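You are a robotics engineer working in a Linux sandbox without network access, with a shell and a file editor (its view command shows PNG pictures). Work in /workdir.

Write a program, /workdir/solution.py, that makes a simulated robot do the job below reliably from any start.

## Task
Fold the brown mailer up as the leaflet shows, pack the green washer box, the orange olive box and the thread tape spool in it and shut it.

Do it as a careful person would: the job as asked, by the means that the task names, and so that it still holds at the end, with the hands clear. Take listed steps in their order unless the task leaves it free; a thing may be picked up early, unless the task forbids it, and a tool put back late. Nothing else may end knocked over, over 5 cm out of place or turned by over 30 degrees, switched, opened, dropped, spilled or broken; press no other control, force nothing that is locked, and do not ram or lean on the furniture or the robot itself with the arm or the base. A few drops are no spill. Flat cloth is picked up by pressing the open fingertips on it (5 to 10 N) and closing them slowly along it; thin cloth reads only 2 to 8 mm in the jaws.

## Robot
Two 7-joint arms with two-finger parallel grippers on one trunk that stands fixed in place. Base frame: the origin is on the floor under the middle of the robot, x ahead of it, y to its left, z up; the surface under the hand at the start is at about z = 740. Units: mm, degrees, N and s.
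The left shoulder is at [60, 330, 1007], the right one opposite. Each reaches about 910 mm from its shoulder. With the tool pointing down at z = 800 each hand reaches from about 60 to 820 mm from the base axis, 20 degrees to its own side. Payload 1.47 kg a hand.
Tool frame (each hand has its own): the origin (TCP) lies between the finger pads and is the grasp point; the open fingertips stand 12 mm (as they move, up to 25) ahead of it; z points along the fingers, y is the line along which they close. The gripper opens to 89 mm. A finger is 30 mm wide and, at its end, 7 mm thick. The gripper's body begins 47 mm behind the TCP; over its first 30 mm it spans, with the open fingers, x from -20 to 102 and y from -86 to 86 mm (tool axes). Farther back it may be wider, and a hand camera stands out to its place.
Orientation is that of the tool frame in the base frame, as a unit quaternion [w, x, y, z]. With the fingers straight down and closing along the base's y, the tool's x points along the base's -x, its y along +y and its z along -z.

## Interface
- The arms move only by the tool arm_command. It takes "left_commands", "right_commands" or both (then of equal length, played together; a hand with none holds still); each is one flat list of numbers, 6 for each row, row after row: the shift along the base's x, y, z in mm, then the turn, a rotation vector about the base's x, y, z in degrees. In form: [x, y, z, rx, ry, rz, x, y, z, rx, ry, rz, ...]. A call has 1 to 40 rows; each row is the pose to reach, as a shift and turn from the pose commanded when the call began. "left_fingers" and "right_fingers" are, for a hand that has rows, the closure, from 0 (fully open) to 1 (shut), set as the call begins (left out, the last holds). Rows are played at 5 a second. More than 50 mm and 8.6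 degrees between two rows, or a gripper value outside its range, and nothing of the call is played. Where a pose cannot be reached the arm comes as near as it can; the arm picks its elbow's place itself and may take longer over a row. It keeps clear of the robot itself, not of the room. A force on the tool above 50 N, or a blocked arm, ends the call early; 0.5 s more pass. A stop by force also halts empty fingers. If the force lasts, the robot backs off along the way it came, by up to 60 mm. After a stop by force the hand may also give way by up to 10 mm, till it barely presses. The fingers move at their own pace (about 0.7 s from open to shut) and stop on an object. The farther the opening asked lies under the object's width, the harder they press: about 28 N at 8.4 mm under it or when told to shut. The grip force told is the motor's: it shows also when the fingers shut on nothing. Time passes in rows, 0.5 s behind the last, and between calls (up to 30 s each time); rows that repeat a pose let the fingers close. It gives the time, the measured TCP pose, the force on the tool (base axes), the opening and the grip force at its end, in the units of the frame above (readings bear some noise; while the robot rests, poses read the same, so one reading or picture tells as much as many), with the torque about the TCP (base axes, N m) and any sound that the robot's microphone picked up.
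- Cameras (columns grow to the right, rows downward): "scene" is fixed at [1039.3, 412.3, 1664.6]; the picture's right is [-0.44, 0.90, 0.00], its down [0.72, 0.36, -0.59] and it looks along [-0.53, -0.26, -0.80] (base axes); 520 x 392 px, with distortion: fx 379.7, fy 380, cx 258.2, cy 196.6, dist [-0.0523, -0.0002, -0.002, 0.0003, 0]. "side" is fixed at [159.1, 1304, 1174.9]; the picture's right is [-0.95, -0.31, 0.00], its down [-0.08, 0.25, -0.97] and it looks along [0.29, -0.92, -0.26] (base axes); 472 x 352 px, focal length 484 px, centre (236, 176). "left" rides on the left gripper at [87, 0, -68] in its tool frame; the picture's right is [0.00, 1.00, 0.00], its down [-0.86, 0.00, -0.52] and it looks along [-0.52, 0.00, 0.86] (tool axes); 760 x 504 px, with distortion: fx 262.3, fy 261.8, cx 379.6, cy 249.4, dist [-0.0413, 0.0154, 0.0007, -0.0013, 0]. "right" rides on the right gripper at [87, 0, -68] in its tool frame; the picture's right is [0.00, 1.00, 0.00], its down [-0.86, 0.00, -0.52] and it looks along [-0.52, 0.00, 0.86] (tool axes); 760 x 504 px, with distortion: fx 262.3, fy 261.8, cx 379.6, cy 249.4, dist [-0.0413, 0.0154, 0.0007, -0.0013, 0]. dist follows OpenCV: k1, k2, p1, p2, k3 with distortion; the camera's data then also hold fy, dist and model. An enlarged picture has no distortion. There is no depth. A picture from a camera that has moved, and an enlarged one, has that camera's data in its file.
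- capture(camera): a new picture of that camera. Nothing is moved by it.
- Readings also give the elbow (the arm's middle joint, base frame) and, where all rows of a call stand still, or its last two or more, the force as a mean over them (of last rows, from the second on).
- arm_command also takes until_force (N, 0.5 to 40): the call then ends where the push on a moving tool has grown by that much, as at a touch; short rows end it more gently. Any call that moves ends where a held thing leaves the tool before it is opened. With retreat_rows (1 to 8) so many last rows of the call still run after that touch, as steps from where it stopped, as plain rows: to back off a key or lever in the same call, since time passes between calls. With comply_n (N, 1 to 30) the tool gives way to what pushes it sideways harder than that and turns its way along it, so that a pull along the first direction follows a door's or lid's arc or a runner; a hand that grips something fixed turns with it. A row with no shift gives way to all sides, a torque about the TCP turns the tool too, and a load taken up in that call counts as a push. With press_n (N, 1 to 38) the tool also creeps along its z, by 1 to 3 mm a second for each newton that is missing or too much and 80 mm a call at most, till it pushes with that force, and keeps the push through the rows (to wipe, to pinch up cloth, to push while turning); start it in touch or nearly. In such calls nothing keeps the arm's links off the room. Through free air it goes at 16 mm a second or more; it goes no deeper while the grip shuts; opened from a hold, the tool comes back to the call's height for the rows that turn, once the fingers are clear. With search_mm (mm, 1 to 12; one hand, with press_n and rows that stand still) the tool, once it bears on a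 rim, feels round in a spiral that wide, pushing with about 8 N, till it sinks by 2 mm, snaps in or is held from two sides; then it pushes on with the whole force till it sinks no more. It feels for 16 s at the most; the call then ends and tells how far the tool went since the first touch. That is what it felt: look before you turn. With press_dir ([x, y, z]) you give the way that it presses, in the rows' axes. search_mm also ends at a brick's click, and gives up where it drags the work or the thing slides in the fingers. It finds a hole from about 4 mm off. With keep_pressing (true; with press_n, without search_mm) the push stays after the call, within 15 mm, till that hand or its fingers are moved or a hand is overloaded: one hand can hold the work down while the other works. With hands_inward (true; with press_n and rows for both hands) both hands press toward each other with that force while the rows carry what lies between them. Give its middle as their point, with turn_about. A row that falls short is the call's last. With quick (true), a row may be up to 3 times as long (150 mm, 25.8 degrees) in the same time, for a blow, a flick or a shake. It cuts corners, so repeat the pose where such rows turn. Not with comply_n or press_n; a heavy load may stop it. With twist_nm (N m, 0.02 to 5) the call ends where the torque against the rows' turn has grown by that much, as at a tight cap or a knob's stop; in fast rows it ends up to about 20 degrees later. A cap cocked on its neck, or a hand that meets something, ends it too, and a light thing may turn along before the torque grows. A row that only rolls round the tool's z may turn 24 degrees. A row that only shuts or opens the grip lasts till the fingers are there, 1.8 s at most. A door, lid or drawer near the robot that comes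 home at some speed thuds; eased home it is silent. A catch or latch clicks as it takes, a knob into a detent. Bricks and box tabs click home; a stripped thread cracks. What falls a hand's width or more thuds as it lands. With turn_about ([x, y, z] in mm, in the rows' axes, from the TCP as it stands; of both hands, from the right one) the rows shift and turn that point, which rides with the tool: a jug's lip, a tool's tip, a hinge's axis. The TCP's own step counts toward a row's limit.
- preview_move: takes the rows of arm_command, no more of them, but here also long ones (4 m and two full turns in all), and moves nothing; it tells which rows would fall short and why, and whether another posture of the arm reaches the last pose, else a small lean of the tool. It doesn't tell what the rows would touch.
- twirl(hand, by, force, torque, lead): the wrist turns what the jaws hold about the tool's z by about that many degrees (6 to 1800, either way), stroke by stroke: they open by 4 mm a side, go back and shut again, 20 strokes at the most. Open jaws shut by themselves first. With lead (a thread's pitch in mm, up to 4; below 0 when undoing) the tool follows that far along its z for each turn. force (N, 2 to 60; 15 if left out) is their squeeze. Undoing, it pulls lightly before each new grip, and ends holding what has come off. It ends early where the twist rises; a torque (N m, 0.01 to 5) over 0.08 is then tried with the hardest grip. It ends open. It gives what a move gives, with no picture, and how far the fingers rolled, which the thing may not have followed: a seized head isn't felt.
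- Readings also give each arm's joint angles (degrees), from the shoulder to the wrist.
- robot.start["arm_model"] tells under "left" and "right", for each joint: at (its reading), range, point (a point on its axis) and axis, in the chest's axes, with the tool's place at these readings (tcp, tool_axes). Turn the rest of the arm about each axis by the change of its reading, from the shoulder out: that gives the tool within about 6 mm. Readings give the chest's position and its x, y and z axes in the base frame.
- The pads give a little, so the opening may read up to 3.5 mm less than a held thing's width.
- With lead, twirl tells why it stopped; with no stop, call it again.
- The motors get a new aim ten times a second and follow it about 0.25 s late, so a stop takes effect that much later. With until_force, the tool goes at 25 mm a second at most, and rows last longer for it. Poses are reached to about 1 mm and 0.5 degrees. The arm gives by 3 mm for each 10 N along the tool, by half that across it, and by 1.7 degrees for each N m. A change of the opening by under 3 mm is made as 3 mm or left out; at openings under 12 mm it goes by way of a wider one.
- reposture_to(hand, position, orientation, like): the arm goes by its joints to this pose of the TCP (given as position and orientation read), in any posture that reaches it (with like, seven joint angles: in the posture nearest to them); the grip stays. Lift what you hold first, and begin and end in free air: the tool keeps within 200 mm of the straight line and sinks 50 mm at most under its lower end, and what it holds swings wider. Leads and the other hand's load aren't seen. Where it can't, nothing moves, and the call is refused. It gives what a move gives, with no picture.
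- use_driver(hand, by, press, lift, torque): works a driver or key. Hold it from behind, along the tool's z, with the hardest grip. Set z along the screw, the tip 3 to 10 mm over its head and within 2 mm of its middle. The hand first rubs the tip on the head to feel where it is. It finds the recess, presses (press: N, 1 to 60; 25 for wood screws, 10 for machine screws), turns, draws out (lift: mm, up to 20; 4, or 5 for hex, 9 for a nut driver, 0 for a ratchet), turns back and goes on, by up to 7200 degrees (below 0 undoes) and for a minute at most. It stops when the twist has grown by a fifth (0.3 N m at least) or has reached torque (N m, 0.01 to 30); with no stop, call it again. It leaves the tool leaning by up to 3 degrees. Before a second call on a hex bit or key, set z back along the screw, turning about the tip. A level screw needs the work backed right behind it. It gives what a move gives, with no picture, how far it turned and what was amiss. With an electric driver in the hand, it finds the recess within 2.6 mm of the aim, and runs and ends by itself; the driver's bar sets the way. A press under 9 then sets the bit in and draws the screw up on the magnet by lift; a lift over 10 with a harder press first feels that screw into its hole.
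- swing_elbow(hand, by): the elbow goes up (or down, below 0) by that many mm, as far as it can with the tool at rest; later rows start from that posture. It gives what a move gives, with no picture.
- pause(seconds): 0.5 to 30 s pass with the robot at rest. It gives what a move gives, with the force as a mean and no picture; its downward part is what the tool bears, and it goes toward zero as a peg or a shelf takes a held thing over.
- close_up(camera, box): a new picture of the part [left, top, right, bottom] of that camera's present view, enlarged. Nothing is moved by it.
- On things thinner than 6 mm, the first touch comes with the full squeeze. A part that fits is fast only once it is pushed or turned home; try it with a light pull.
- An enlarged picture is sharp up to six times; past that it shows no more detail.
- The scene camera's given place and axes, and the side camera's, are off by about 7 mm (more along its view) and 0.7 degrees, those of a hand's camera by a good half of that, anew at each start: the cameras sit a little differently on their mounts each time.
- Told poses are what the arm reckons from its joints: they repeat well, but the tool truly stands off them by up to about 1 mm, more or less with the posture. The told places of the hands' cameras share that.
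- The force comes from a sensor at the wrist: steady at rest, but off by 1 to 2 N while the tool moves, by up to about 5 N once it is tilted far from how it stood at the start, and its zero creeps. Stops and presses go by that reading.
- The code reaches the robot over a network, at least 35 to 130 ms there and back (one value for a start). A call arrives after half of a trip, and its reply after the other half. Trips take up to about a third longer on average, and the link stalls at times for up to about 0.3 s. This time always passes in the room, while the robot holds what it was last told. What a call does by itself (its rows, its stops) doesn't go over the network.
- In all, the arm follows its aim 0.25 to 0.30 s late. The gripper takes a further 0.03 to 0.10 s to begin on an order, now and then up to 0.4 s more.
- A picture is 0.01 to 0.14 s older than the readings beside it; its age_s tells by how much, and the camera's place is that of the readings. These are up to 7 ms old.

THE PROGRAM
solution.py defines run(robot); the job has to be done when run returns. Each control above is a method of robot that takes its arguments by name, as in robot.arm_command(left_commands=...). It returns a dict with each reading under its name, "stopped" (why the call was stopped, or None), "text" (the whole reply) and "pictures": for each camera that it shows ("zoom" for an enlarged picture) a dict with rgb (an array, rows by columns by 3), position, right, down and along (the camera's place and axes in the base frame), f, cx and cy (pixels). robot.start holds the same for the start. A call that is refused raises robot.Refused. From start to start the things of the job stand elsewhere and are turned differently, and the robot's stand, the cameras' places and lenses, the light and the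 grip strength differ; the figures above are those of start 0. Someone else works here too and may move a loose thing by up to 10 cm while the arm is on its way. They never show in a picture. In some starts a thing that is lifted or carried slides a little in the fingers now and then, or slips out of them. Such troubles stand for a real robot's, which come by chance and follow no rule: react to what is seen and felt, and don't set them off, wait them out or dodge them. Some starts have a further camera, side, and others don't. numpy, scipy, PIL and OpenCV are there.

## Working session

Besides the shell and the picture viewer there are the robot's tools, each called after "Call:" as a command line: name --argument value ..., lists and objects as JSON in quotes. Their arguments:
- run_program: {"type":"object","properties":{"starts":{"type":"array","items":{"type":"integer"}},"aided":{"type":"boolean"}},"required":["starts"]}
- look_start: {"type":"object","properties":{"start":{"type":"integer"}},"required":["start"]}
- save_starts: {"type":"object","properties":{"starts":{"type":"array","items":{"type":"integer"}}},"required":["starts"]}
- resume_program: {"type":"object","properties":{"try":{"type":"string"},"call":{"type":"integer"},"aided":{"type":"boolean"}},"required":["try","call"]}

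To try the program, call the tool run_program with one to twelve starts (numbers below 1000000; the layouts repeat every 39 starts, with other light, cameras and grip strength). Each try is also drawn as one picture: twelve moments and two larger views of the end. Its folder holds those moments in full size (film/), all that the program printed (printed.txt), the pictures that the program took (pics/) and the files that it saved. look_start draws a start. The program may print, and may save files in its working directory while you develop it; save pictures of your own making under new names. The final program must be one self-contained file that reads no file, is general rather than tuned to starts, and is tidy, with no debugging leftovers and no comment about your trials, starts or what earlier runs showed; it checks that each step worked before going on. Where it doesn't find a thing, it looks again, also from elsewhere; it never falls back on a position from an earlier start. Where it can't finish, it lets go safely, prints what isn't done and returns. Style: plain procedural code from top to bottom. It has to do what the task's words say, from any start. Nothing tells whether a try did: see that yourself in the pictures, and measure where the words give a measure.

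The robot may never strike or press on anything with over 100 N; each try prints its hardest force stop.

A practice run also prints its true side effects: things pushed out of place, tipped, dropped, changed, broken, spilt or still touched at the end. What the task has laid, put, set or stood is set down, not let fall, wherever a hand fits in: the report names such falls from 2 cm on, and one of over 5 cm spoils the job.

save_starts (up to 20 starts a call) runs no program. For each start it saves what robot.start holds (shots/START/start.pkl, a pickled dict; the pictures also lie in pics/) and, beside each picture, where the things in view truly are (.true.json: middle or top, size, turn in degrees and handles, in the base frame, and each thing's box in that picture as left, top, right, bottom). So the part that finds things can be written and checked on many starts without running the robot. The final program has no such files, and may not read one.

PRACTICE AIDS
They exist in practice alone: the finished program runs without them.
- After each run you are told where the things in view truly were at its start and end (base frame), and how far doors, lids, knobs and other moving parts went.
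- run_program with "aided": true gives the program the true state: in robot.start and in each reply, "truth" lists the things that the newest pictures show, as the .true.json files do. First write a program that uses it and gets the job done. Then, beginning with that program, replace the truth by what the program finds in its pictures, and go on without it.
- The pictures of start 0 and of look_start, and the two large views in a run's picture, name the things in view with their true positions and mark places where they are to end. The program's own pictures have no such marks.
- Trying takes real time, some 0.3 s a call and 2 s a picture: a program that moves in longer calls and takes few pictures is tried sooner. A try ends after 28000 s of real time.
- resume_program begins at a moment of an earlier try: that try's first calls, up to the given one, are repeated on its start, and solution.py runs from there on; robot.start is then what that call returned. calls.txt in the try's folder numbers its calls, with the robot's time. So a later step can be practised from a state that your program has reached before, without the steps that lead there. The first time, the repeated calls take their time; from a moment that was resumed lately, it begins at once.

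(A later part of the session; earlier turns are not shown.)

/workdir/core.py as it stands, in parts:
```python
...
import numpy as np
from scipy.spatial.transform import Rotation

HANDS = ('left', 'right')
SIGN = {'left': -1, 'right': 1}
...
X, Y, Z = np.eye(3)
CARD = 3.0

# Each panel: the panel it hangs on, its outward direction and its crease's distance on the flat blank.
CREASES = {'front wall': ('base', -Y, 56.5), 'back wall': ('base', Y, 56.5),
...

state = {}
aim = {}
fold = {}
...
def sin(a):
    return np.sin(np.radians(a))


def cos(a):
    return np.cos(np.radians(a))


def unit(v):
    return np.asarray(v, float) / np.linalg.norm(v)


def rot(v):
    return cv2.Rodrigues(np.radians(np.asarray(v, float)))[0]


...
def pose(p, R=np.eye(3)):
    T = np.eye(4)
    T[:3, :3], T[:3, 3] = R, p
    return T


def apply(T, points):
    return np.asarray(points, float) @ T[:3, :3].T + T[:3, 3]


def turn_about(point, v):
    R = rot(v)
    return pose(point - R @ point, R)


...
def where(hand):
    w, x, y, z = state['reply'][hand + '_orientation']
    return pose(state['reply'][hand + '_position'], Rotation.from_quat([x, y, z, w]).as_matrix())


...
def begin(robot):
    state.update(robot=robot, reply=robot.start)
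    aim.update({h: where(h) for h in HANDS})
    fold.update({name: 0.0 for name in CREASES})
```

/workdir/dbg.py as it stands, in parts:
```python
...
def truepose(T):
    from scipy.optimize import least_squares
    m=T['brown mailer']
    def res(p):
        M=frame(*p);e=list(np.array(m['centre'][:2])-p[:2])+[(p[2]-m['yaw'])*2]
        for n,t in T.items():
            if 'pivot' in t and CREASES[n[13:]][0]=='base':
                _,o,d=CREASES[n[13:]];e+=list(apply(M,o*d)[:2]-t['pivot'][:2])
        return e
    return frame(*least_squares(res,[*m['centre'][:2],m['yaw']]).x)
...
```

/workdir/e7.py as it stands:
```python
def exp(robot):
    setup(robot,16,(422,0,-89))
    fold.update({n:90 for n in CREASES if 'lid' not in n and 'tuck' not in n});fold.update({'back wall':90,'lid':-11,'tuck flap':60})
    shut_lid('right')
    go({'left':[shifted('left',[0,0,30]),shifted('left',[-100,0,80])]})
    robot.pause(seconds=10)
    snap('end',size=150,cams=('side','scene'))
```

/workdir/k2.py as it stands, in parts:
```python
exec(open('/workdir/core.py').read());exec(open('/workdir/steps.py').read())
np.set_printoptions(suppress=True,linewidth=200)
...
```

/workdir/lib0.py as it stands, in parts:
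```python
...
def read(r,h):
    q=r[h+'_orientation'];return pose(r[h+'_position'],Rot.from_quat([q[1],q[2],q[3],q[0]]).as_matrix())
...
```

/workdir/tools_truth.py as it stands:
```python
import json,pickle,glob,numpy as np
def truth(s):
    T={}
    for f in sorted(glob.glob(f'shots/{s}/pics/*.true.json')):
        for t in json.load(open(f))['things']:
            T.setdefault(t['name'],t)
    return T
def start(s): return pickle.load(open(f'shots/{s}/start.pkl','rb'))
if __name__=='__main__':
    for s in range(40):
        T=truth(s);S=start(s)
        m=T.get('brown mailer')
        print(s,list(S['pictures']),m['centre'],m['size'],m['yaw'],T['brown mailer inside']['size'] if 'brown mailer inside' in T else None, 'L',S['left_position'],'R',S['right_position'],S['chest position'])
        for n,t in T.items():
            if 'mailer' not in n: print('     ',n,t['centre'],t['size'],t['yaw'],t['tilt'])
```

View /workdir/v/a.png

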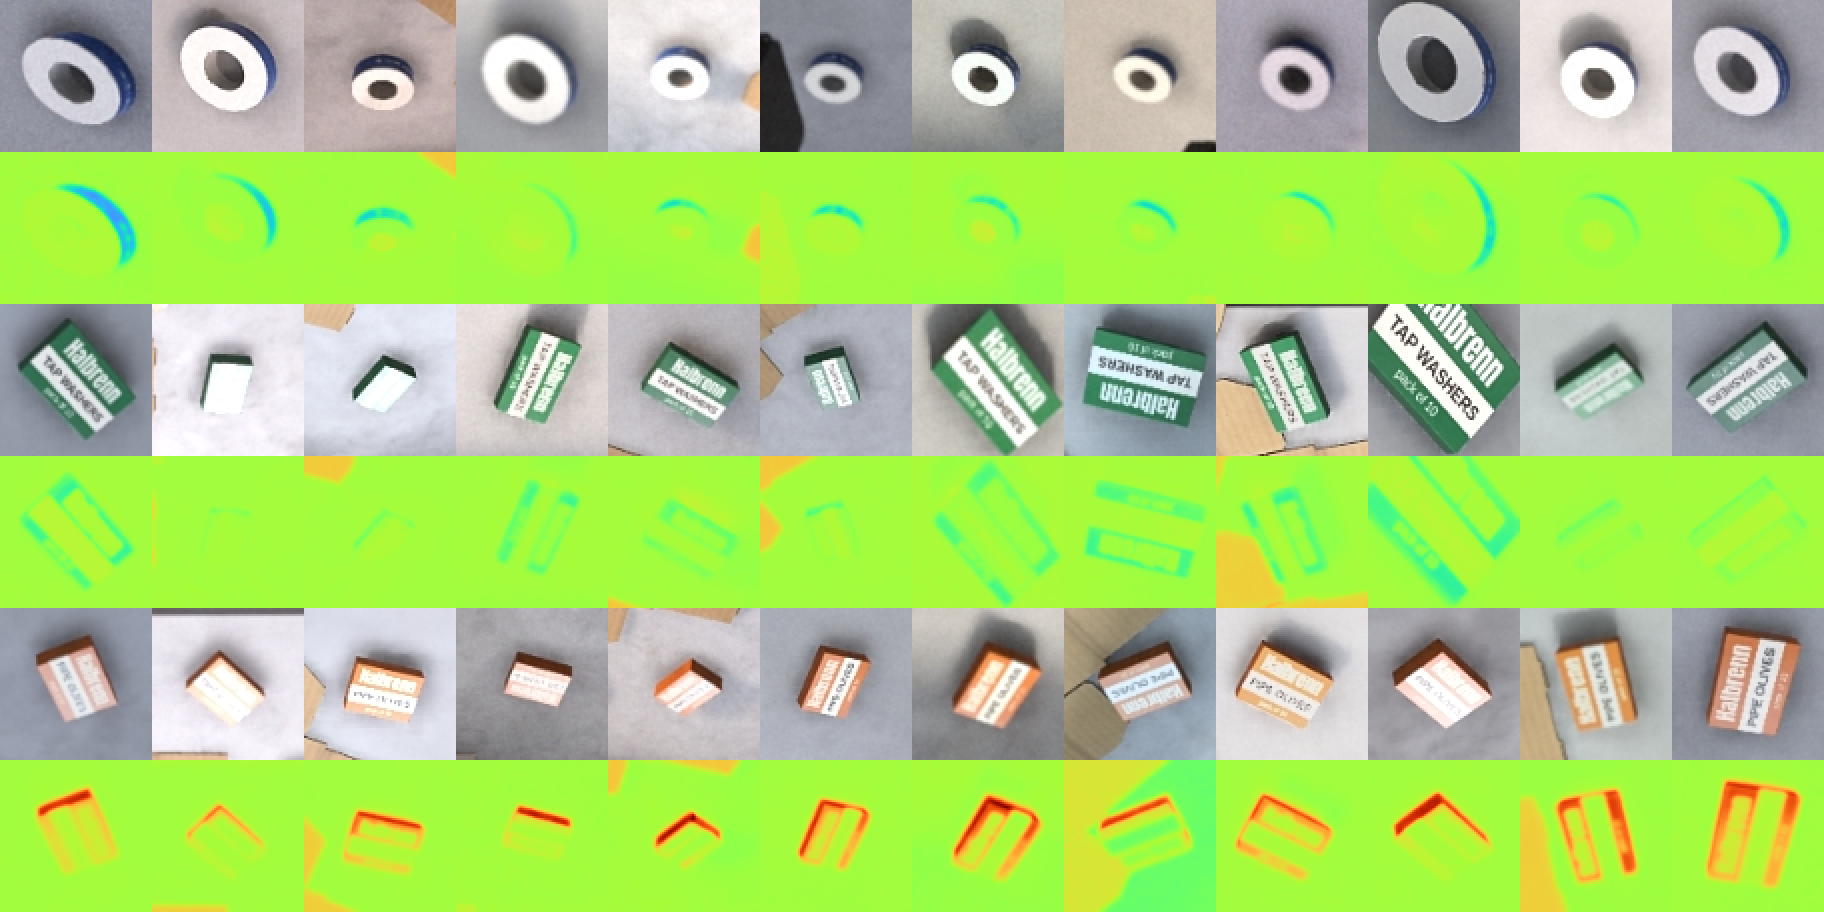

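```bash
cd /workdir; python3 - <<'E'
s=open('core.py').read()
s=s.replace("from scipy.spatial.transform import Rotation","from scipy.optimize import least_squares\nfrom scipy.spatial.transform import Rotation")
s=s.replace("CARD = 3.0\n","TABLE = 740.0\nCARD = 3.0\n")
old=s[s.index("# Each panel"):s.index("LINKS =")]
new='''# The flat blank, about the middle of its base, x to its right and y toward the lid.
# A crease: the panel it hangs on, its outward direction and its distance from the middle.
CREASES = {'front wall': ('base', -Y, 56.5), 'back wall': ('base', Y, 56.5),
           'lid': ('back wall', Y, 125.6), 'tuck flap': ('lid', Y, 235.0)}
OUTLINES = {'base': [(-93.3, -56.5), (93.3, -56.5), (93.3, 56.5), (-93.3, 56.5)],
            'front wall': [(-90, -125.3), (90, -125.3), (90, -56.5), (-90, -56.5)],
            'back wall': [(-90, 56.5), (90, 56.5), (90, 125.6), (-90, 125.6)],
            'lid': [(-82, 125.6), (82, 125.6), (82, 235), (-82, 235)],
            'tuck flap': [(-76, 235), (76, 235), (76, 286), (65, 297), (-65, 297), (-76, 286)]}
EAR = [(90, 59.6), (137.5, 59.6), (141.5, 63.5), (141.5, 108.4), (117.3, 121.9), (90, 123.6)]
WING = [(82, 128), (100.8, 133.6), (117, 145.4), (130.8, 160.6), (141, 175), (141, 207.4), (82, 228.4)]
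for side, sign in SIGN.items():
    for part, parent, at, outline in (
            ('front ear', 'front wall', 90.0, [(x, -y) for x, y in EAR]),
            ('back ear', 'back wall', 90.0, EAR),
            ('outer wall', 'base', 93.3, [(93.3, -58), (162.4, -58), (162.4, 58), (93.3, 58)]),
            ('wall top', f'{side} outer wall', 162.4, [(162.4, -56), (169.1, -54), (169.1, 54), (162.4, 56)]),
            ('inner wall', f'{side} wall top', 169.1, [(169.1, -54), (235.5, -51), (235.5, 51), (169.1, 54)]),
            ('lid wing', 'lid', 82.0, WING)):
        CREASES[f'{side} {part}'] = parent, sign * X, at
        OUTLINES[f'{side} {part}'] = [(sign * x, y) for x, y in outline]

# The things to pack: length, width and the hand on whose side they lie.
THINGS = {'thread tape spool': (52, 52), 'orange olive box': (56, 42), 'green washer box': (62, 40)}
THING_HEIGHT = 16.0

'''
s=s.replace(old,new)
s=s.replace('''def apply(T, points):''','''def lying(x, y, yaw, z=TABLE + CARD / 2):
    return pose([x, y, z], rot(Z * yaw))


def place_of(T):
    return np.array([T[0, 3], T[1, 3], np.degrees(np.arctan2(T[1, 0], T[0, 0]))])


def apply(T, points):''')
open('core.py','w').write(s)
E
cat > see.py <<'E'


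# ---------------------------------------------------------------- seeing

def ramp_up(values, low, high):
    return np.clip((values - low) / (high - low), 0, 1)


def project(view, points, mount=None):
    mount = state['mounts'][view['hand']] if mount is None else mount
    camera = view['pose'] @ pose(mount[:3], rot(mount[3:]))
    seen = (np.asarray(points, float) - camera[:3, 3]) @ camera[:3, :3]
    return seen[..., :2] / np.maximum(seen[..., 2:], 10) * view['focal'] + view['centre']


def sample(field, pixels):
    pixels = np.asarray(pixels, np.float32)
    return cv2.remap(field, pixels[..., 0], pixels[..., 1], cv2.INTER_LINEAR, borderValue=(np.nan,) * 4)


def from_above(view, field, z=TABLE):
    """A field of the picture laid onto the table's grid."""
    return sample(view[field], project(view, np.dstack([GRID, np.full(GRID.shape[:2], z)])))


def view_of(hand, picture):
    """A picture without distortion, with its colours told against the table's."""
    focal, centre = np.array([picture['f'], picture.get('fy', picture['f'])]), np.array([picture['cx'], picture['cy']])
    lens = np.array([[focal[0], 0, centre[0]], [0, focal[1], centre[1]], [0, 0, 1]])
    rgb = cv2.undistort(picture['rgb'], lens, picture.get('dist', np.zeros(5)))
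    rgb = cv2.GaussianBlur(rgb.astype(np.float32), (0, 0), 0.7) + 4
    red, green, blue = np.log(rgb).transpose(2, 0, 1)
    view = {'hand': hand, 'focal': focal, 'centre': centre, 'light': green,
            'pose': pose(picture['position'], np.column_stack([picture[k] for k in ('right', 'down', 'along')])),
            'hue': np.dstack([red - blue, 2 * green - red - blue, green])}
    if hand not in state['casts']:
        hues = from_above(view, 'hue')[(np.abs(GRID - [600, 0]) < [170, 400]).all(2)]
        hues = hues[hues[:, 2] > np.nanmedian(hues[:, 2]) - 0.4]
        state['casts'][hand] = np.median(hues[np.abs(hues[:, 0] - np.percentile(hues[:, 0], 25)) < 0.1], 0)
    warm, verdant, light = (view['hue'] - state['casts'][hand]).astype(np.float32).transpose(2, 0, 1)
    orange = ramp_up(warm - 3 * verdant, 0.35, 0.6) * ramp_up(warm, 0.3, 0.5)
    card = ramp_up(warm, 0.22, 0.38) * (1 - orange)
    hidden = ramp_up(-light, 0.7, 1.0) * (1 - card)
    around = cv2.medianBlur(np.uint8(np.clip(rgb[::4, ::4, 1], 0, 255)), 31)
    view.update({'warm': warm, 'card': card, 'hidden': hidden, 'fit': 2 * card - 1 + hidden,
                 'brown': rgb[..., 0] - rgb[..., 2] * np.float32(np.exp(state['casts'][hand][0])),
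                 'bright': ramp_up(green - np.log(cv2.resize(around, green.shape[::-1]) + np.float32(1)), 0.03, 0.15),
                 'bare': np.float32((np.abs(warm) < 0.15) & (np.abs(verdant) < 0.12) & (light > -0.7)),
                 'orange olive box': orange,
                 'green washer box': ramp_up(verdant - np.maximum(warm, 0), 0.15, 0.4),
                 'thread tape spool': ramp_up(-warm, 0.12, 0.3) * ramp_up(-verdant, -0.1, 0)})
    return view


def look(*hands):
    return [view_of(h, state['robot'].capture(camera=h)['pictures'][h]) for h in hands]


def covered(shape, bodies):
    """The part of a picture that these convex bodies, given by their corners' pixels, cover."""
    mask = np.zeros(shape, np.uint8)
    for corners in bodies:
        cv2.fillConvexPoly(mask, cv2.convexHull(np.int32(corners * 16)), 1, shift=4)
    return mask


def climb(score, values, steps, rounds):
    """The values near these with the best score, found in ever smaller steps."""
    values, best = np.array(values, float), score(values)
    for scale in 0.5 ** np.arange(rounds):
        better = True
        while better:
            better = False
            for step in np.vstack([np.diag(steps), -np.diag(steps)]) * scale:
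                value = score(values + step)
                if value > best:
                    values, best, better = values + step, value, True
    return best, values


def panels_at(values, free):
    """Every panel's pose, for the mailer's place followed by the angles of the free creases."""
    angles, poses = dict(fold, **dict(zip(free, values[3:]))), {'base': lying(*values[:3])}
    for name, (parent, out, at) in CREASES.items():
        poses[name] = poses[parent] @ turn_about(out * at, np.array([out[1], -out[0], 0]) * angles[name])
    return poses


def slabs(poses):
    return [apply(poses[name], [(x, y, z) for x, y in outline for z in (-CARD / 2, CARD / 2)]) for name, outline in OUTLINES.items()]


def rough_fit(views, guesses, free=()):
    fields = [cv2.resize(v['fit'], None, fx=1 / 3, fy=1 / 3, interpolation=cv2.INTER_AREA) for v in views]

    def score(values):
        bodies = slabs(panels_at(values, free))
        corners, cuts = np.vstack(bodies), np.cumsum([len(b) for b in bodies])[:-1]
        return sum((field * covered(field.shape, np.split((project(view, corners) - 1) / 3, cuts))).sum()
                   for view, field in zip(views, fields))

    steps = np.array([16, 16, 8] + [12] * len(free))
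    tries = [climb(score, guess, steps * 2, 2) for guess in guesses]
    return climb(score, max(tries, key=lambda t: t[0])[1], steps / 2, 3)[1]


def outline_matches(view, poses, reach):
    """Points on the model's outline, each with its normal in the picture and the card's edge found along it, if any."""
    mask = covered(view['card'].shape, [project(view, body) for body in slabs(poses)]).astype(np.float32)
    offsets = np.arange(-reach - 3, reach + 3.1, 0.5)
    matches = {}
    for name, outline in OUTLINES.items():
        corners = np.c_[outline, np.zeros(len(outline))]
        sides = [(a + (b - a) * t, unit(b - a)) for a, b in zip(corners, np.roll(corners, -1, 0))
                 for t in (np.arange(np.linalg.norm(b - a) // 6) + 0.5) / (np.linalg.norm(b - a) // 6)]
        points, tangents = np.array(sides).transpose(1, 0, 2)
        pixels, ahead, middle, upper = (project(view, apply(poses[name], p))
                                        for p in (points, points + tangents, corners.mean(0), points + Z))
        normals = (ahead - pixels)[:, ::-1] * [1, -1]
        normals *= np.sign(((pixels - middle) * normals).sum(1, keepdims=True)) / (np.linalg.norm(normals, axis=1, keepdims=True) + 1e-9)
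        points[:, 2] = np.sign(((upper - pixels) * normals).sum(1)) * CARD / 2
        pixels = project(view, apply(poses[name], points))
        lines = pixels[:, None] + offsets[:, None] * normals[:, None]
        card, brown = sample(view['card'], lines), sample(view['brown'], lines)
        open_to_view = (sample(mask, lines)[:, offsets > 2].max(1) == 0) & (sample(view['hidden'], lines).mean(1) < 0.2)
        steps = np.nan_to_num(card[:, :-8] - card[:, 8:]) * ramp_up(brown[:, :-8] - brown[:, 8:], 0, 200) ** 0.3
        found = np.full(len(points), np.nan)
        for i, k in enumerate(np.clip(steps.argmax(1) + 4, 6, len(offsets) - 7)):
            if card[i, k - 6] > 0.6 and card[i, k + 6] < 0.4 and brown[i, k - 6] > brown[i, k + 6]:
                found[i] = offsets[k - 6] - 0.25 + ramp_up(brown[i, k - 6:k + 7], brown[i, k + 6], brown[i, k - 6]).sum() / 2
        matches[name] = tuple(a[open_to_view] for a in (points, normals, (pixels * normals).sum(1) + found))
    return matches


def misses(view, poses, matches, mount=None):
    """How many pixels the model's outline lies outside the edges that were found."""
    points = np.vstack([apply(poses[name], m[0]) for name, m in matches.items()])
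    normals, edges = (np.concatenate([m[k] for m in matches.values()]) for k in (1, 2))
    return (project(view, points, mount) * normals).sum(1) - edges


def fine_fit(views, values, free=()):
    """The values that lay the model's outline on the card's edges, and the share of it that meets them."""
    for reach in (8, 4, 3):
        matches = [outline_matches(v, panels_at(values, free), reach) for v in views]

        def errors(trial):
            poses = panels_at(trial, free)
            return np.concatenate([misses(v, poses, m) for v, m in zip(views, matches)])

        values = least_squares(lambda t: np.r_[np.nan_to_num(errors(t)), (t - values) * 0.1], values, loss='soft_l1', max_nfev=8).x
    return values, (np.abs(errors(values)) < 2).sum() / max(len(errors(values)), 60)


def blank_guesses(views):
    card = np.nan_to_num(np.fmax.reduce([from_above(v, 'card') for v in views]))
    middle = GRID.reshape(-1, 2)[cv2.GaussianBlur(card, (0, 0), 80 / CELL).argmax()]
    return [(*(middle - rot(Z * yaw)[:2, 1] * 50), yaw) for yaw in range(-180, 180, 45)]


def calibrate(pairs):
    """Finds how the hands' cameras sit on their mounts, from pairs of views of the flat blank."""
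    places = [rough_fit(views, blank_guesses(views)) for views in pairs]
    values = np.r_[np.zeros(12), np.ravel(places)]
    for reach in (10, 6, 3, 3):
        matches = [[outline_matches(v, panels_at(p, ()), reach) for v in views] for views, p in zip(pairs, places)]

        def errors(trial):
            mounts, parts = dict(zip(HANDS, trial[:12].reshape(2, 6))), [trial[:12] / ([3] * 3 + [0.3] * 3 + [3] * 3 + [0.3] * 3)]
            for views, found, place in zip(pairs, matches, trial[12:].reshape(-1, 3)):
                poses = panels_at(place, ())
                parts += [misses(v, poses, m, mounts[v['hand']]) for v, m in zip(views, found)]
            return np.nan_to_num(np.concatenate(parts))

        values = least_squares(errors, values, loss='soft_l1', max_nfev=8).x
        state['mounts'], places = dict(zip(HANDS, values[:12].reshape(2, 6))), values[12:].reshape(-1, 3)
    return places[-1]


def find_edge(views):
    """The x of the table's near edge."""
    steps = []
    for view in views:
        rows = np.arange(220, 520.0)
        points = np.dstack([*np.meshgrid(rows, np.arange(-330, 500, 6.0), indexing='ij'), np.full((len(rows), 139), TABLE)])
        pixels = project(view, points)
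        warm, light = (cv2.blur(sample(view[k], pixels), (3, 1)) for k in ('warm', 'light'))
        step = np.abs(light[6:] - light[:-6]) + 2 * (warm[:-6] - warm[6:])
        beyond = np.roll(sample(view['bare'], pixels), -12, 0)[3:-3] > 0.5
        steps.append(np.where(beyond & (warm[:-6] < 0.35), np.clip(step, -0.5, 0.5), 0))
    strength = np.nansum(np.hstack(steps), 1)
    return rows[3:-3][np.convolve(strength, np.ones(3), 'same').argmax()]


def thing_score(name, view, place, floor):
    """How well a thing fits there: its sides show its colour, and its top that colour or a glare."""
    length, width = THINGS[name]
    turns = np.arange(0, 360, 20)
    shape = np.c_[cos(turns), sin(turns)] * width / 2 if length == width else np.array([[1, 1], [1, -1], [-1, 1], [-1, -1]]) * [length, width] / 2
    top, foot, wide = (project(view, apply(lying(*place, floor + z), np.c_[shape * size, shape[:, 0] * 0]))
                       for z, size in ((THING_HEIGHT, 1), (0, 1), (THING_HEIGHT / 2, 1.7)))
    low, high = np.clip([wide.min(0) - 8, wide.max(0) + 8], 0, view['card'].shape[::-1]).astype(int)
    if (high - low < 4).any():
        return 0.0
    tint, bright, hidden = (view[k][low[1]:high[1], low[0]:high[0]] for k in (name, 'bright', 'hidden'))
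    face, body, zone = (covered(tint.shape, [corners - low]) for corners in (top, np.vstack([top, foot]), np.vstack([top, foot, wide])))
    on_top = np.maximum(tint, bright * 0.6) - 0.25 if length != width else bright * 0.6 - 0.15 - tint
    gain = ((body - face) * (3 * tint - 1 + hidden * (1 - tint)) + face * on_top - (zone - body) * tint).sum()
    return gain / max(cv2.contourArea(cv2.convexHull(np.float32(np.vstack([top, foot])))), 1)


def find_thing(name, views, floor=TABLE):
    """A thing's place (x, y, yaw) on the table or the mailer's floor, or None."""
    tint = np.nan_to_num(np.fmax.reduce([from_above(v, name, floor + THING_HEIGHT / 2) for v in views]))
    blobs = cv2.GaussianBlur(tint, (0, 0), 14 / CELL) - 2 * cv2.GaussianBlur(tint, (0, 0), 45 / CELL)
    blobs[(GRID[..., 0] < state['edge']) | (GRID[..., 0] > state['edge'] + 470)] = 0
    peaks = np.argwhere((blobs == cv2.dilate(blobs, np.ones((25, 25)))) & (blobs > 0.01))
    best = 0.0, None
    for peak in sorted(map(tuple, peaks), key=lambda p: -blobs[p])[:4]:
        def score(place):
            return sum(thing_score(name, v, place, floor) for v in views)

        guesses = [(*(GRID[peak] + [dx, dy]), yaw) for dx in (-20, 0, 20) for dy in (-20, 0, 20) for yaw in range(0, 180, 30)]
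        for guess in sorted(guesses, key=score)[-3:]:
            best = max(best, climb(score, guess, [8, 8, 16], 4), key=lambda t: t[0])
    state['best'] = best[0]
    return best[1] if best[0] > 0.1 else None
E
python3 - <<'E'
s=open('/workdir/core.py').read()
s=s.replace("state = {}\n","CELL = 3.0\nGRID = np.dstack(np.meshgrid(np.arange(150, 1000, CELL), np.arange(-750, 750, CELL), indexing='ij'))\n\nstate = {}\n")
s=s.replace("state.update(robot=robot, reply=robot.start)","state.update(robot=robot, reply=robot.start, casts={}, mounts={h: np.zeros(6) for h in HANDS})")
open('/workdir/core.py','w').write(s)
E
cat > t1.py <<'E'
import sys,time,types
exec(open('core.py').read());exec(open('see.py').read())
from tools_truth import *
np.set_printoptions(suppress=True,linewidth=200,precision=1)
def w180(a,p=360): return (a+p/2)%p-p/2
for s in map(int,sys.argv[1:]):
    S=start(s);T=truth(s);begin(types.SimpleNamespace(start=S));t0=time.time()
    V=[view_of(h,S['pictures'][h]) for h in HANDS]
    p=calibrate([V]);t1=time.time()
    p,q=fine_fit(V,p);m=T['brown mailer']
    state['edge']=find_edge(V);t2=time.time()
    out=f"{s} blank {p[:2]-m['centre'][:2]} {w180(p[2]-m['yaw']):.1f} q {q:.2f} edge {state['edge']:.0f}"
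    for n in THINGS:
        f=find_thing(n,V);t=T[n]
        out+=f" | {n[0]} "+('None' if f is None else f"{f[:2]-t['centre'][:2]} {w180(f[2]-t['yaw'],180) if n[0]!='t' else 0:.0f}")+f" s {state['best']:.2f} d{t['centre'][0]-state['edge']:.0f}"
    print(out,f't {t1-t0:.1f} {t2-t1:.1f} {time.time()-t2:.1f}',flush=True)
E
export OMP_NUM_THREADS=1 OPENBLAS_NUM_THREADS=1; (python3 t1.py $(seq 0 2 38) > o1 2>&1 & python3 t1.py $(seq 1 2 38) > o2 2>&1; wait); sort -n o1 o2
```

```text
0 blank [1.4 2.1] -0.4 q 0.98 edge 382 | t [-1.  3.] 0 s 0.62 d92 | o [3. 1.] 0 s 1.60 d250 | g [3. 2.] 1 s 6.84 d119 t 1.0 0.2 1.1
1 blank [ 3.2 -0.7] 0.3 q 0.98 edge 434 | t [3. 0.] 0 s 0.89 d134 | o [ 5. -1.] 0 s 0.67 d62 | g [5. 1.] 1 s 0.63 d185 t 1.1 0.2 1.6
2 blank [-0.3 -1.9] -0.5 q 0.98 edge 381 | t [-1. -1.] 0 s 0.93 d109 | o [6. 0.] 17 s 1.41 d83 | g [3. 2.] 1 s 1.23 d166 t 1.0 0.2 1.2
3 blank [ 0.5 -1.5] -0.6 q 0.98 edge 382 | t [ 0. -1.] 0 s 1.22 d152 | o [ 2. -3.] 0 s 0.99 d366 | g [ 2. -1.] -2 s 1.55 d111 t 1.2 0.2 1.3
4 blank [ 2.9 -1.4] -0.1 q 0.98 edge 383 | t [ 4. -3.] 0 s 0.53 d238 | o [ 5. -1.] 5 s 0.88 d396 | g [ 1. -1.] 1 s 1.31 d75 t 1.0 0.2 1.0
5 blank [5.7 0.6] 0.1 q 0.98 edge 385 | t [6. 2.] 0 s 1.18 d349 | o [4. 2.] 1 s 1.34 d70 | g [19.  9.] 81 s 1.65 d323 t 1.0 0.2 0.9
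6 blank [ 3.3 -1.2] 0.0 q 0.98 edge 383 | t [3. 0.] 0 s 0.47 d161 | o [4. 1.] 2 s 1.47 d250 | g [ 155. -854.] 18 s 1.39 d324 t 1.1 0.2 0.9
7 blank [ 1.2 -2.3] 0.1 q 0.98 edge 432 | t [ 3. -3.] 0 s 1.32 d203 | o [ 3. -2.] 0 s 1.29 d270 | g [ 4. -1.] 1 s 0.89 d377 t 1.0 0.2 1.2
8 blank [-0.4 -1.4] 0.1 q 0.98 edge 331 | t [-1. -1.] 0 s 1.06 d247 | o [ 2. -1.] 0 s 1.59 d180 | g [2. 0.] 0 s 1.23 d284 t 0.9 0.2 1.4
9 blank [ 0.8 -2.7] 0.3 q 0.98 edge 331 | t [ 1. -2.] 0 s 1.07 d272 | o [ 1. -1.] 0 s 1.48 d347 | g [0. 0.] -1 s 1.40 d240 t 1.1 0.3 1.7
10 blank [1.2 0.7] 0.4 q 0.98 edge 284 | t [2. 1.] 0 s 0.80 d136 | o [3. 1.] 0 s 1.38 d363 | g [1. 1.] -1 s 0.59 d121 t 1.1 0.2 1.4
11 blank [1.  1.5] 0.1 q 0.98 edge 431 | t [-1.  2.] 0 s 0.85 d135 | o [4. 4.] 6 s 1.46 d283 | g [2. 3.] -1 s 1.41 d80 t 1.2 0.3 1.3
12 blank [-0.4 -0.2] -0.5 q 0.99 edge 381 | t [-2.  1.] 0 s 0.41 d121 | o [1. 0.] -14 s 1.73 d281 | g [0. 0.] -1 s 1.45 d63 t 0.9 0.2 1.2
13 blank [ 2.8 -2.9] 0.2 q 0.98 edge 384 | t [ 2. -3.] 0 s 1.36 d255 | o [ 3. -1.] 0 s 1.82 d197 | g [ 4. -2.] 7 s 1.54 d122 t 1.0 0.2 1.3
14 blank [ 2.2 -1.3] -0.1 q 0.96 edge 433 | t [ 2. -2.] 0 s 0.96 d230 | o [ 2. -2.] 0 s 1.36 d329 | g [ 4. -1.] 1 s 1.33 d77 t 1.3 0.3 1.0
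15 blank [ 1.9 -1.1] -0.3 q 0.98 edge 433 | t [ 0. -1.] 0 s 1.12 d242 | o [3. 0.] 2 s 1.66 d64 | g [ 8. -1.] -4 s 2.93 d179 t 1.3 0.2 0.8
16 blank [ 1.7 -0.6] 0.4 q 0.98 edge 333 | t [1. 0.] 0 s 1.16 d201 | o [ 7. -1.] 3 s 1.85 d321 | g [1. 2.] 9 s 1.88 d168 t 1.1 0.2 0.9
17 blank [-1.6  3.3] -0.7 q 0.98 edge 379 | t [-2.  4.] 0 s 1.16 d223 | o [1. 3.] -1 s 0.77 d327 | g [-1.  4.] 3 s 1.62 d104 t 1.2 0.3 2.0
18 blank [ 1.2 -0. ] -0.4 q 0.98 edge 382 | t [0. 1.] 0 s 1.06 d159 | o [5. 9.] -12 s 1.71 d278 | g [3. 1.] 1 s 1.15 d81 t 0.9 0.2 0.9
19 blank [ 1.9 -1.8] 0.6 q 0.98 edge 383 | t [4. 0.] 0 s 1.15 d196 | o [-7. -5.] 67 s 1.96 d218 | g [2. 0.] -1 s 1.22 d90 t 0.8 0.2 1.6
20 blank [-4.2  1.4] 0.3 q 0.99 edge 327 | t [ 270. 1249.] 0 s 0.48 d109 | o [-17.  -9.] -23 s 1.51 d296 | g [5. 5.] -66 s 1.14 d71 t 1.1 0.2 1.2
21 blank [-0.9  0.4] -0.5 q 0.99 edge 381 | t [-1.  1.] 0 s 1.19 d344 | o [2. 2.] -1 s 1.67 d167 | g [2. 3.] 1 s 1.21 d299 t 1.2 0.5 1.6
22 blank [2.4 1.1] 0.3 q 0.98 edge 383 | t [3. 2.] 0 s 1.10 d187 | o [1. 2.] 1 s 1.64 d205 | g [3. 3.] 2 s 1.39 d301 t 1.1 0.2 1.4
23 blank [0.4 2.8] 0.2 q 0.98 edge 381 | t [2. 3.] 0 s 0.90 d290 | o [2. 5.] 2 s 1.57 d288 | g [2. 5.] 2 s 1.29 d149 t 1.4 0.3 2.2
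24 blank [2.6 0.7] 0.1 q 0.98 edge 334 | t [1. 1.] 0 s 1.18 d266 | o [5. 1.] -1 s 1.46 d269 | g [6. 1.] 0 s 1.26 d350 t 1.2 0.3 1.1
25 blank [ 2.9 -4.6] -0.6 q 0.98 edge 334 | t None s 0.00 d86 | o [ 7. -4.] 1 s 2.19 d368 | g [ 6. -4.] 0 s 0.82 d133 t 1.1 0.4 1.6
26 blank [-1.4  0.2] -0.4 q 0.99 edge 329 | t [-1.  1.] 0 s 0.29 d183 | o [-4.  3.] -15 s 3.78 d287 | g [-3.  1.] 4 s 2.98 d86 t 1.1 0.2 1.7
27 blank [ 6.3 -2.7] -0.3 q 0.98 edge 386 | t [ 6. -2.] 0 s 1.05 d226 | o [ 7. -1.] -2 s 1.13 d274 | g [ 7. -1.] 0 s 1.23 d144 t 1.4 0.3 1.5
28 blank [6.6 3.5] 0.1 q 0.97 edge 289 | t [7. 6.] 0 s 0.37 d296 | o [9. 4.] -1 s 1.34 d211 | g [5. 1.] -39 s 1.33 d37 t 0.9 0.2 1.2
29 blank [-4.1  3.9] 0.4 q 0.97 edge 427 | t [-4.  4.] 0 s 1.11 d181 | o [-3.  6.] -1 s 1.43 d270 | g [-2.  5.] 0 s 0.95 d335 t 1.0 0.2 1.0
30 blank [-2.5 -4.2] 0.1 q 0.99 edge 502 | t None s 0.00 d-54 | o [-1. -4.] -2 s 1.33 d56 | g None s 0.00 d-156 t 1.2 0.2 1.0
31 blank [5.1 0.1] -0.2 q 0.92 edge 435 | t [5. 2.] 0 s 1.07 d120 | o [ 6. -1.] 0 s 0.37 d56 | g [ 7. -2.] 1 s 1.14 d47 t 1.0 0.3 1.5
32 blank [ 0.1 -4.1] 0.3 q 0.97 edge 332 | t [ 1. -4.] 0 s 1.02 d154 | o [ 2. -3.] -1 s 1.33 d216 | g [ 5. -6.] 27 s 1.42 d127 t 1.1 0.3 1.3
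33 blank [-4.2  0.4] 0.5 q 0.97 edge 328 | t [-4.  3.] 0 s 0.40 d69 | o [-2.  3.] 1 s 1.44 d284 | g [-2.  1.] 2 s 1.17 d313 t 1.2 0.3 1.4
34 blank [-1.4 -2.1] 0.0 q 0.99 edge 280 | t [-2. -2.] 0 s 0.31 d159 | o [ 0. -2.] 0 s 0.49 d110 | g [ 0. -3.] -3 s 1.32 d288 t 0.9 0.2 1.2
35 blank [5.5 0.9] 0.1 q 0.99 edge 387 | t [5. 6.] 0 s 0.57 d75 | o [8. 3.] 1 s 1.78 d215 | g [8. 3.] 0 s 1.67 d94 t 1.2 0.2 1.0
36 blank [-3.8 -3.2] 0.0 q 1.00 edge 469 | t [ 181. 1126.] 0 s 0.29 d35 | o [-4. -3.] -1 s 1.25 d223 | g [ 132. -905.] -12 s 0.54 d-49 t 1.0 0.2 1.3
37 blank [3.8 1.2] -0.1 q 0.98 edge 435 | t [2. 2.] 0 s 0.10 d63 | o [3. 0.] 1 s 0.95 d57 | g [-6. -8.] 22 s 1.75 d204 t 1.0 0.2 1.1
38 blank [-2.1 -1.3] -0.4 q 0.98 edge 428 | t [-3. -1.] 0 s 1.33 d260 | o [ -2. -13.] -7 s 2.92 d204 | g [0. 0.] 1 s 1.80 d371 t 1.0 0.2 1.2
```

```bash
cd /workdir; python3 - <<'E'
s=open('see.py').read()
s=s.replace("""    mask = np.zeros(shape, np.uint8)
    for corners in bodies:""","""    mask = np.zeros(shape, np.float32)
    for corners in bodies:""").replace("for body in slabs(poses)]).astype(np.float32)","for body in slabs(poses)])")
open('see.py','w').write(s)
E
cat > t2.py <<'E'
import sys,time,types
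exec(open('core.py').read());exec(open('see.py').read())
from tools_truth import *
from PIL import Image
S=start(19);begin(types.SimpleNamespace(start=S))
ims=[]
for z in (740,780,820):
  row=[]
  for cam in ('right','scene','side'):
    c=S['pictures'][cam];state['mounts'][cam]=np.zeros(6);v=view_of(cam,c)
    K=np.array([[c['f'],0,c['cx']],[0,c.get('fy',c['f']),c['cy']],[0,0,1]])
    v['rgb']=cv2.undistort(c['rgb'],K,c.get('dist',np.zeros(5))).astype(np.float32)
    im=np.nan_to_num(from_above(v,'rgb',z)).astype(np.uint8).copy()
    for y in range(-700,750,100): cv2.line(im,(int((y+750)/3),0),(int((y+750)/3),283),(255,255,0) if y else (255,0,0),1)
    row.append(im)
  ims.append(np.hstack(row))
Image.fromarray(np.vstack(ims)).save('v/a.png')
E
python3 t2.py;  (python3 t1.py $(seq 0 2 38) > o1 2>&1 & python3 t1.py $(seq 1 2 38) > o2 2>&1; wait); sort -n o1 o2 | sed 's/ d[-0-9]*//g; s/ t [0-9.]* [0-9.]* [0-9.]*$//; s/blank \(.*\) q.*edge/\1/'
```

```text
0 [1.4 2.1] -0.4 382 | t [-1.  3.] 0 s 0.62 | o [3. 2.] 0 s 1.61 | g [  24. -933.] -3 s 0.63
1 [ 3.2 -0.7] 0.3 434 | t [3. 0.] 0 s 0.89 | o [ 5. -1.] 0 s 0.67 | g [5. 1.] 1 s 0.63
2 [-0.3 -1.9] -0.5 381 | t [-1. -1.] 0 s 0.93 | o [2. 0.] -1 s 1.37 | g [3. 2.] 1 s 1.23
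3 [ 0.5 -1.5] -0.6 382 | t [ 0. -1.] 0 s 1.22 | o [ 2. -3.] 0 s 0.99 | g [ 2. -1.] -2 s 1.55
4 [ 2.9 -1.4] -0.1 383 | t [ 3. -2.] 0 s 0.52 | o [ 5. -1.] 5 s 0.88 | g [ 1. -1.] 1 s 1.31
5 [5.7 0.6] 0.1 385 | t [6. 2.] 0 s 1.18 | o [5. 1.] 1 s 0.79 | g [7. 4.] -1 s 1.56
6 [ 3.3 -1.2] 0.0 383 | t [3. 0.] 0 s 0.47 | o [4. 1.] 2 s 1.47 | g [5. 0.] 0 s 1.17
7 [ 1.2 -2.3] 0.1 432 | t [ 2. -2.] 0 s 1.31 | o [ 3. -2.] 0 s 1.29 | g [ 4. -1.] 1 s 0.89
8 [-0.4 -1.4] 0.1 331 | t [-1. -1.] 0 s 1.06 | o [ 2. -1.] 0 s 1.59 | g [2. 0.] 0 s 1.23
9 [ 0.8 -2.7] 0.3 331 | t [ 2. -2.] 0 s 1.08 | o [ 1. -1.] 0 s 1.48 | g [0. 0.] -1 s 1.40
10 [1.2 0.7] 0.4 284 | t [2. 1.] 0 s 0.81 | o [3. 1.] 0 s 1.38 | g [1. 1.] -1 s 0.59
11 [1.  1.5] 0.1 431 | t [-1.  2.] 0 s 0.86 | o [4. 4.] 6 s 1.46 | g [2. 3.] -1 s 1.41
12 [-0.4 -0.2] -0.5 381 | t [-2.  1.] 0 s 0.41 | o [3. 0.] 0 s 1.56 | g [0. 0.] -1 s 1.45
13 [ 2.8 -2.9] 0.2 384 | t [ 2. -3.] 0 s 1.36 | o [ 3. -1.] 0 s 1.82 | g [ 3. -3.] 3 s 1.46
14 [ 2.2 -1.3] -0.1 433 | t [ 2. -2.] 0 s 0.96 | o [ 2. -2.] 0 s 1.36 | g [ 4. -1.] 1 s 1.33
15 [ 1.9 -1.1] -0.3 433 | t [ 0. -1.] 0 s 1.12 | o [3. 0.] 2 s 1.66 | g [ 5. -1.] 2 s 1.29
16 [ 1.7 -0.6] 0.4 333 | t [1. 0.] 0 s 1.17 | o [4. 1.] 3 s 1.42 | g [3. 2.] -1 s 1.60
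17 [-1.6  3.3] -0.7 379 | t [-2.  4.] 0 s 1.16 | o [1. 3.] -1 s 0.77 | g [-1.  4.] 3 s 1.62
18 [ 1.2 -0. ] -0.4 382 | t [0. 1.] 0 s 1.06 | o [4. 0.] 0 s 1.48 | g [3. 1.] 1 s 1.15
19 [ 1.9 -1.8] 0.6 383 | t [4. 0.] 0 s 1.15 | o [3. 0.] -1 s 1.42 | g [2. 0.] -1 s 1.22
20 [-4.2  1.4] 0.3 327 | t [ 270. 1249.] 0 s 0.48 | o [-3.  3.] -1 s 0.63 | g [  97. -733.] -74 s 0.47
21 [-0.9  0.4] -0.5 381 | t [-1.  1.] 0 s 1.19 | o [2. 2.] -1 s 1.67 | g [2. 3.] 1 s 1.21
22 [2.4 1.1] 0.3 383 | t [3. 2.] 0 s 1.10 | o [2. 3.] 1 s 1.64 | g [3. 3.] 2 s 1.39
23 [0.4 2.8] 0.2 381 | t [2. 3.] 0 s 0.90 | o [2. 5.] 2 s 1.57 | g [2. 5.] 2 s 1.29
24 [2.6 0.7] 0.1 334 | t [1. 1.] 0 s 1.18 | o [5. 1.] -1 s 1.46 | g [6. 1.] 0 s 1.26
25 [ 2.9 -4.6] -0.6 334 | t [241. 873.] 0 s 0.17 | o [ 7. -4.] -1 s 1.68 | g [ 6. -4.] 0 s 0.82
26 [-1.4  0.2] -0.4 329 | t [-1.  1.] 0 s 0.29 | o [-2.  1.] 1 s 1.73 | g [-1.  2.] 0 s 1.30
27 [ 6.3 -2.7] -0.3 386 | t [ 6. -2.] 0 s 1.05 | o [ 7. -1.] -2 s 1.13 | g [ 7. -1.] 0 s 1.23
28 [6.6 3.5] 0.1 289 | t [7. 6.] 0 s 0.37 | o [9. 4.] -1 s 1.34 | g [6. 3.] 1 s 1.30
29 [-4.1  3.9] 0.4 427 | t [-4.  4.] 0 s 1.11 | o [-3.  6.] -1 s 1.43 | g [-2.  5.] 0 s 0.95
30 [-2.5 -4.2] 0.1 502 | t None s 0.00 | o [-1. -5.] 0 s 1.35 | g None s 0.00
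31 [5.1 0.1] -0.2 435 | t [5. 2.] 0 s 1.07 | o [ 6. -1.] 0 s 0.37 | g [ 7. -2.] 1 s 1.14
32 [ 0.1 -4.1] 0.3 332 | t [ 1. -4.] 0 s 1.02 | o [ 2. -3.] -1 s 1.33 | g [ 2. -2.] -1 s 1.14
33 [-4.2  0.4] 0.5 328 | t [-4.  3.] 0 s 0.40 | o [-2.  3.] 1 s 1.44 | g [-2.  1.] 2 s 1.17
34 [-1.4 -2.1] 0.0 280 | t [-2. -2.] 0 s 0.31 | o [ 0. -2.] 0 s 0.49 | g [ 0. -3.] -3 s 1.32
35 [5.5 0.9] 0.1 387 | t [5. 6.] 0 s 0.57 | o [8. 3.] 1 s 1.78 | g [8. 3.] 0 s 1.67
36 [-3.8 -3.2] 0.0 469 | t [ 181. 1126.] 0 s 0.29 | o [-4. -3.] -1 s 1.25 | g [ 132. -905.] -12 s 0.54
37 [3.8 1.2] -0.1 435 | t [3. 2.] 0 s 0.11 | o [3. 0.] 1 s 0.95 | g [5. 3.] 0 s 1.40
38 [-2.1 -1.3] -0.4 428 | t [-3. -1.] 0 s 1.33 | o [-1. -1.] -1 s 1.83 | g [0. 0.] 1 s 1.80
```

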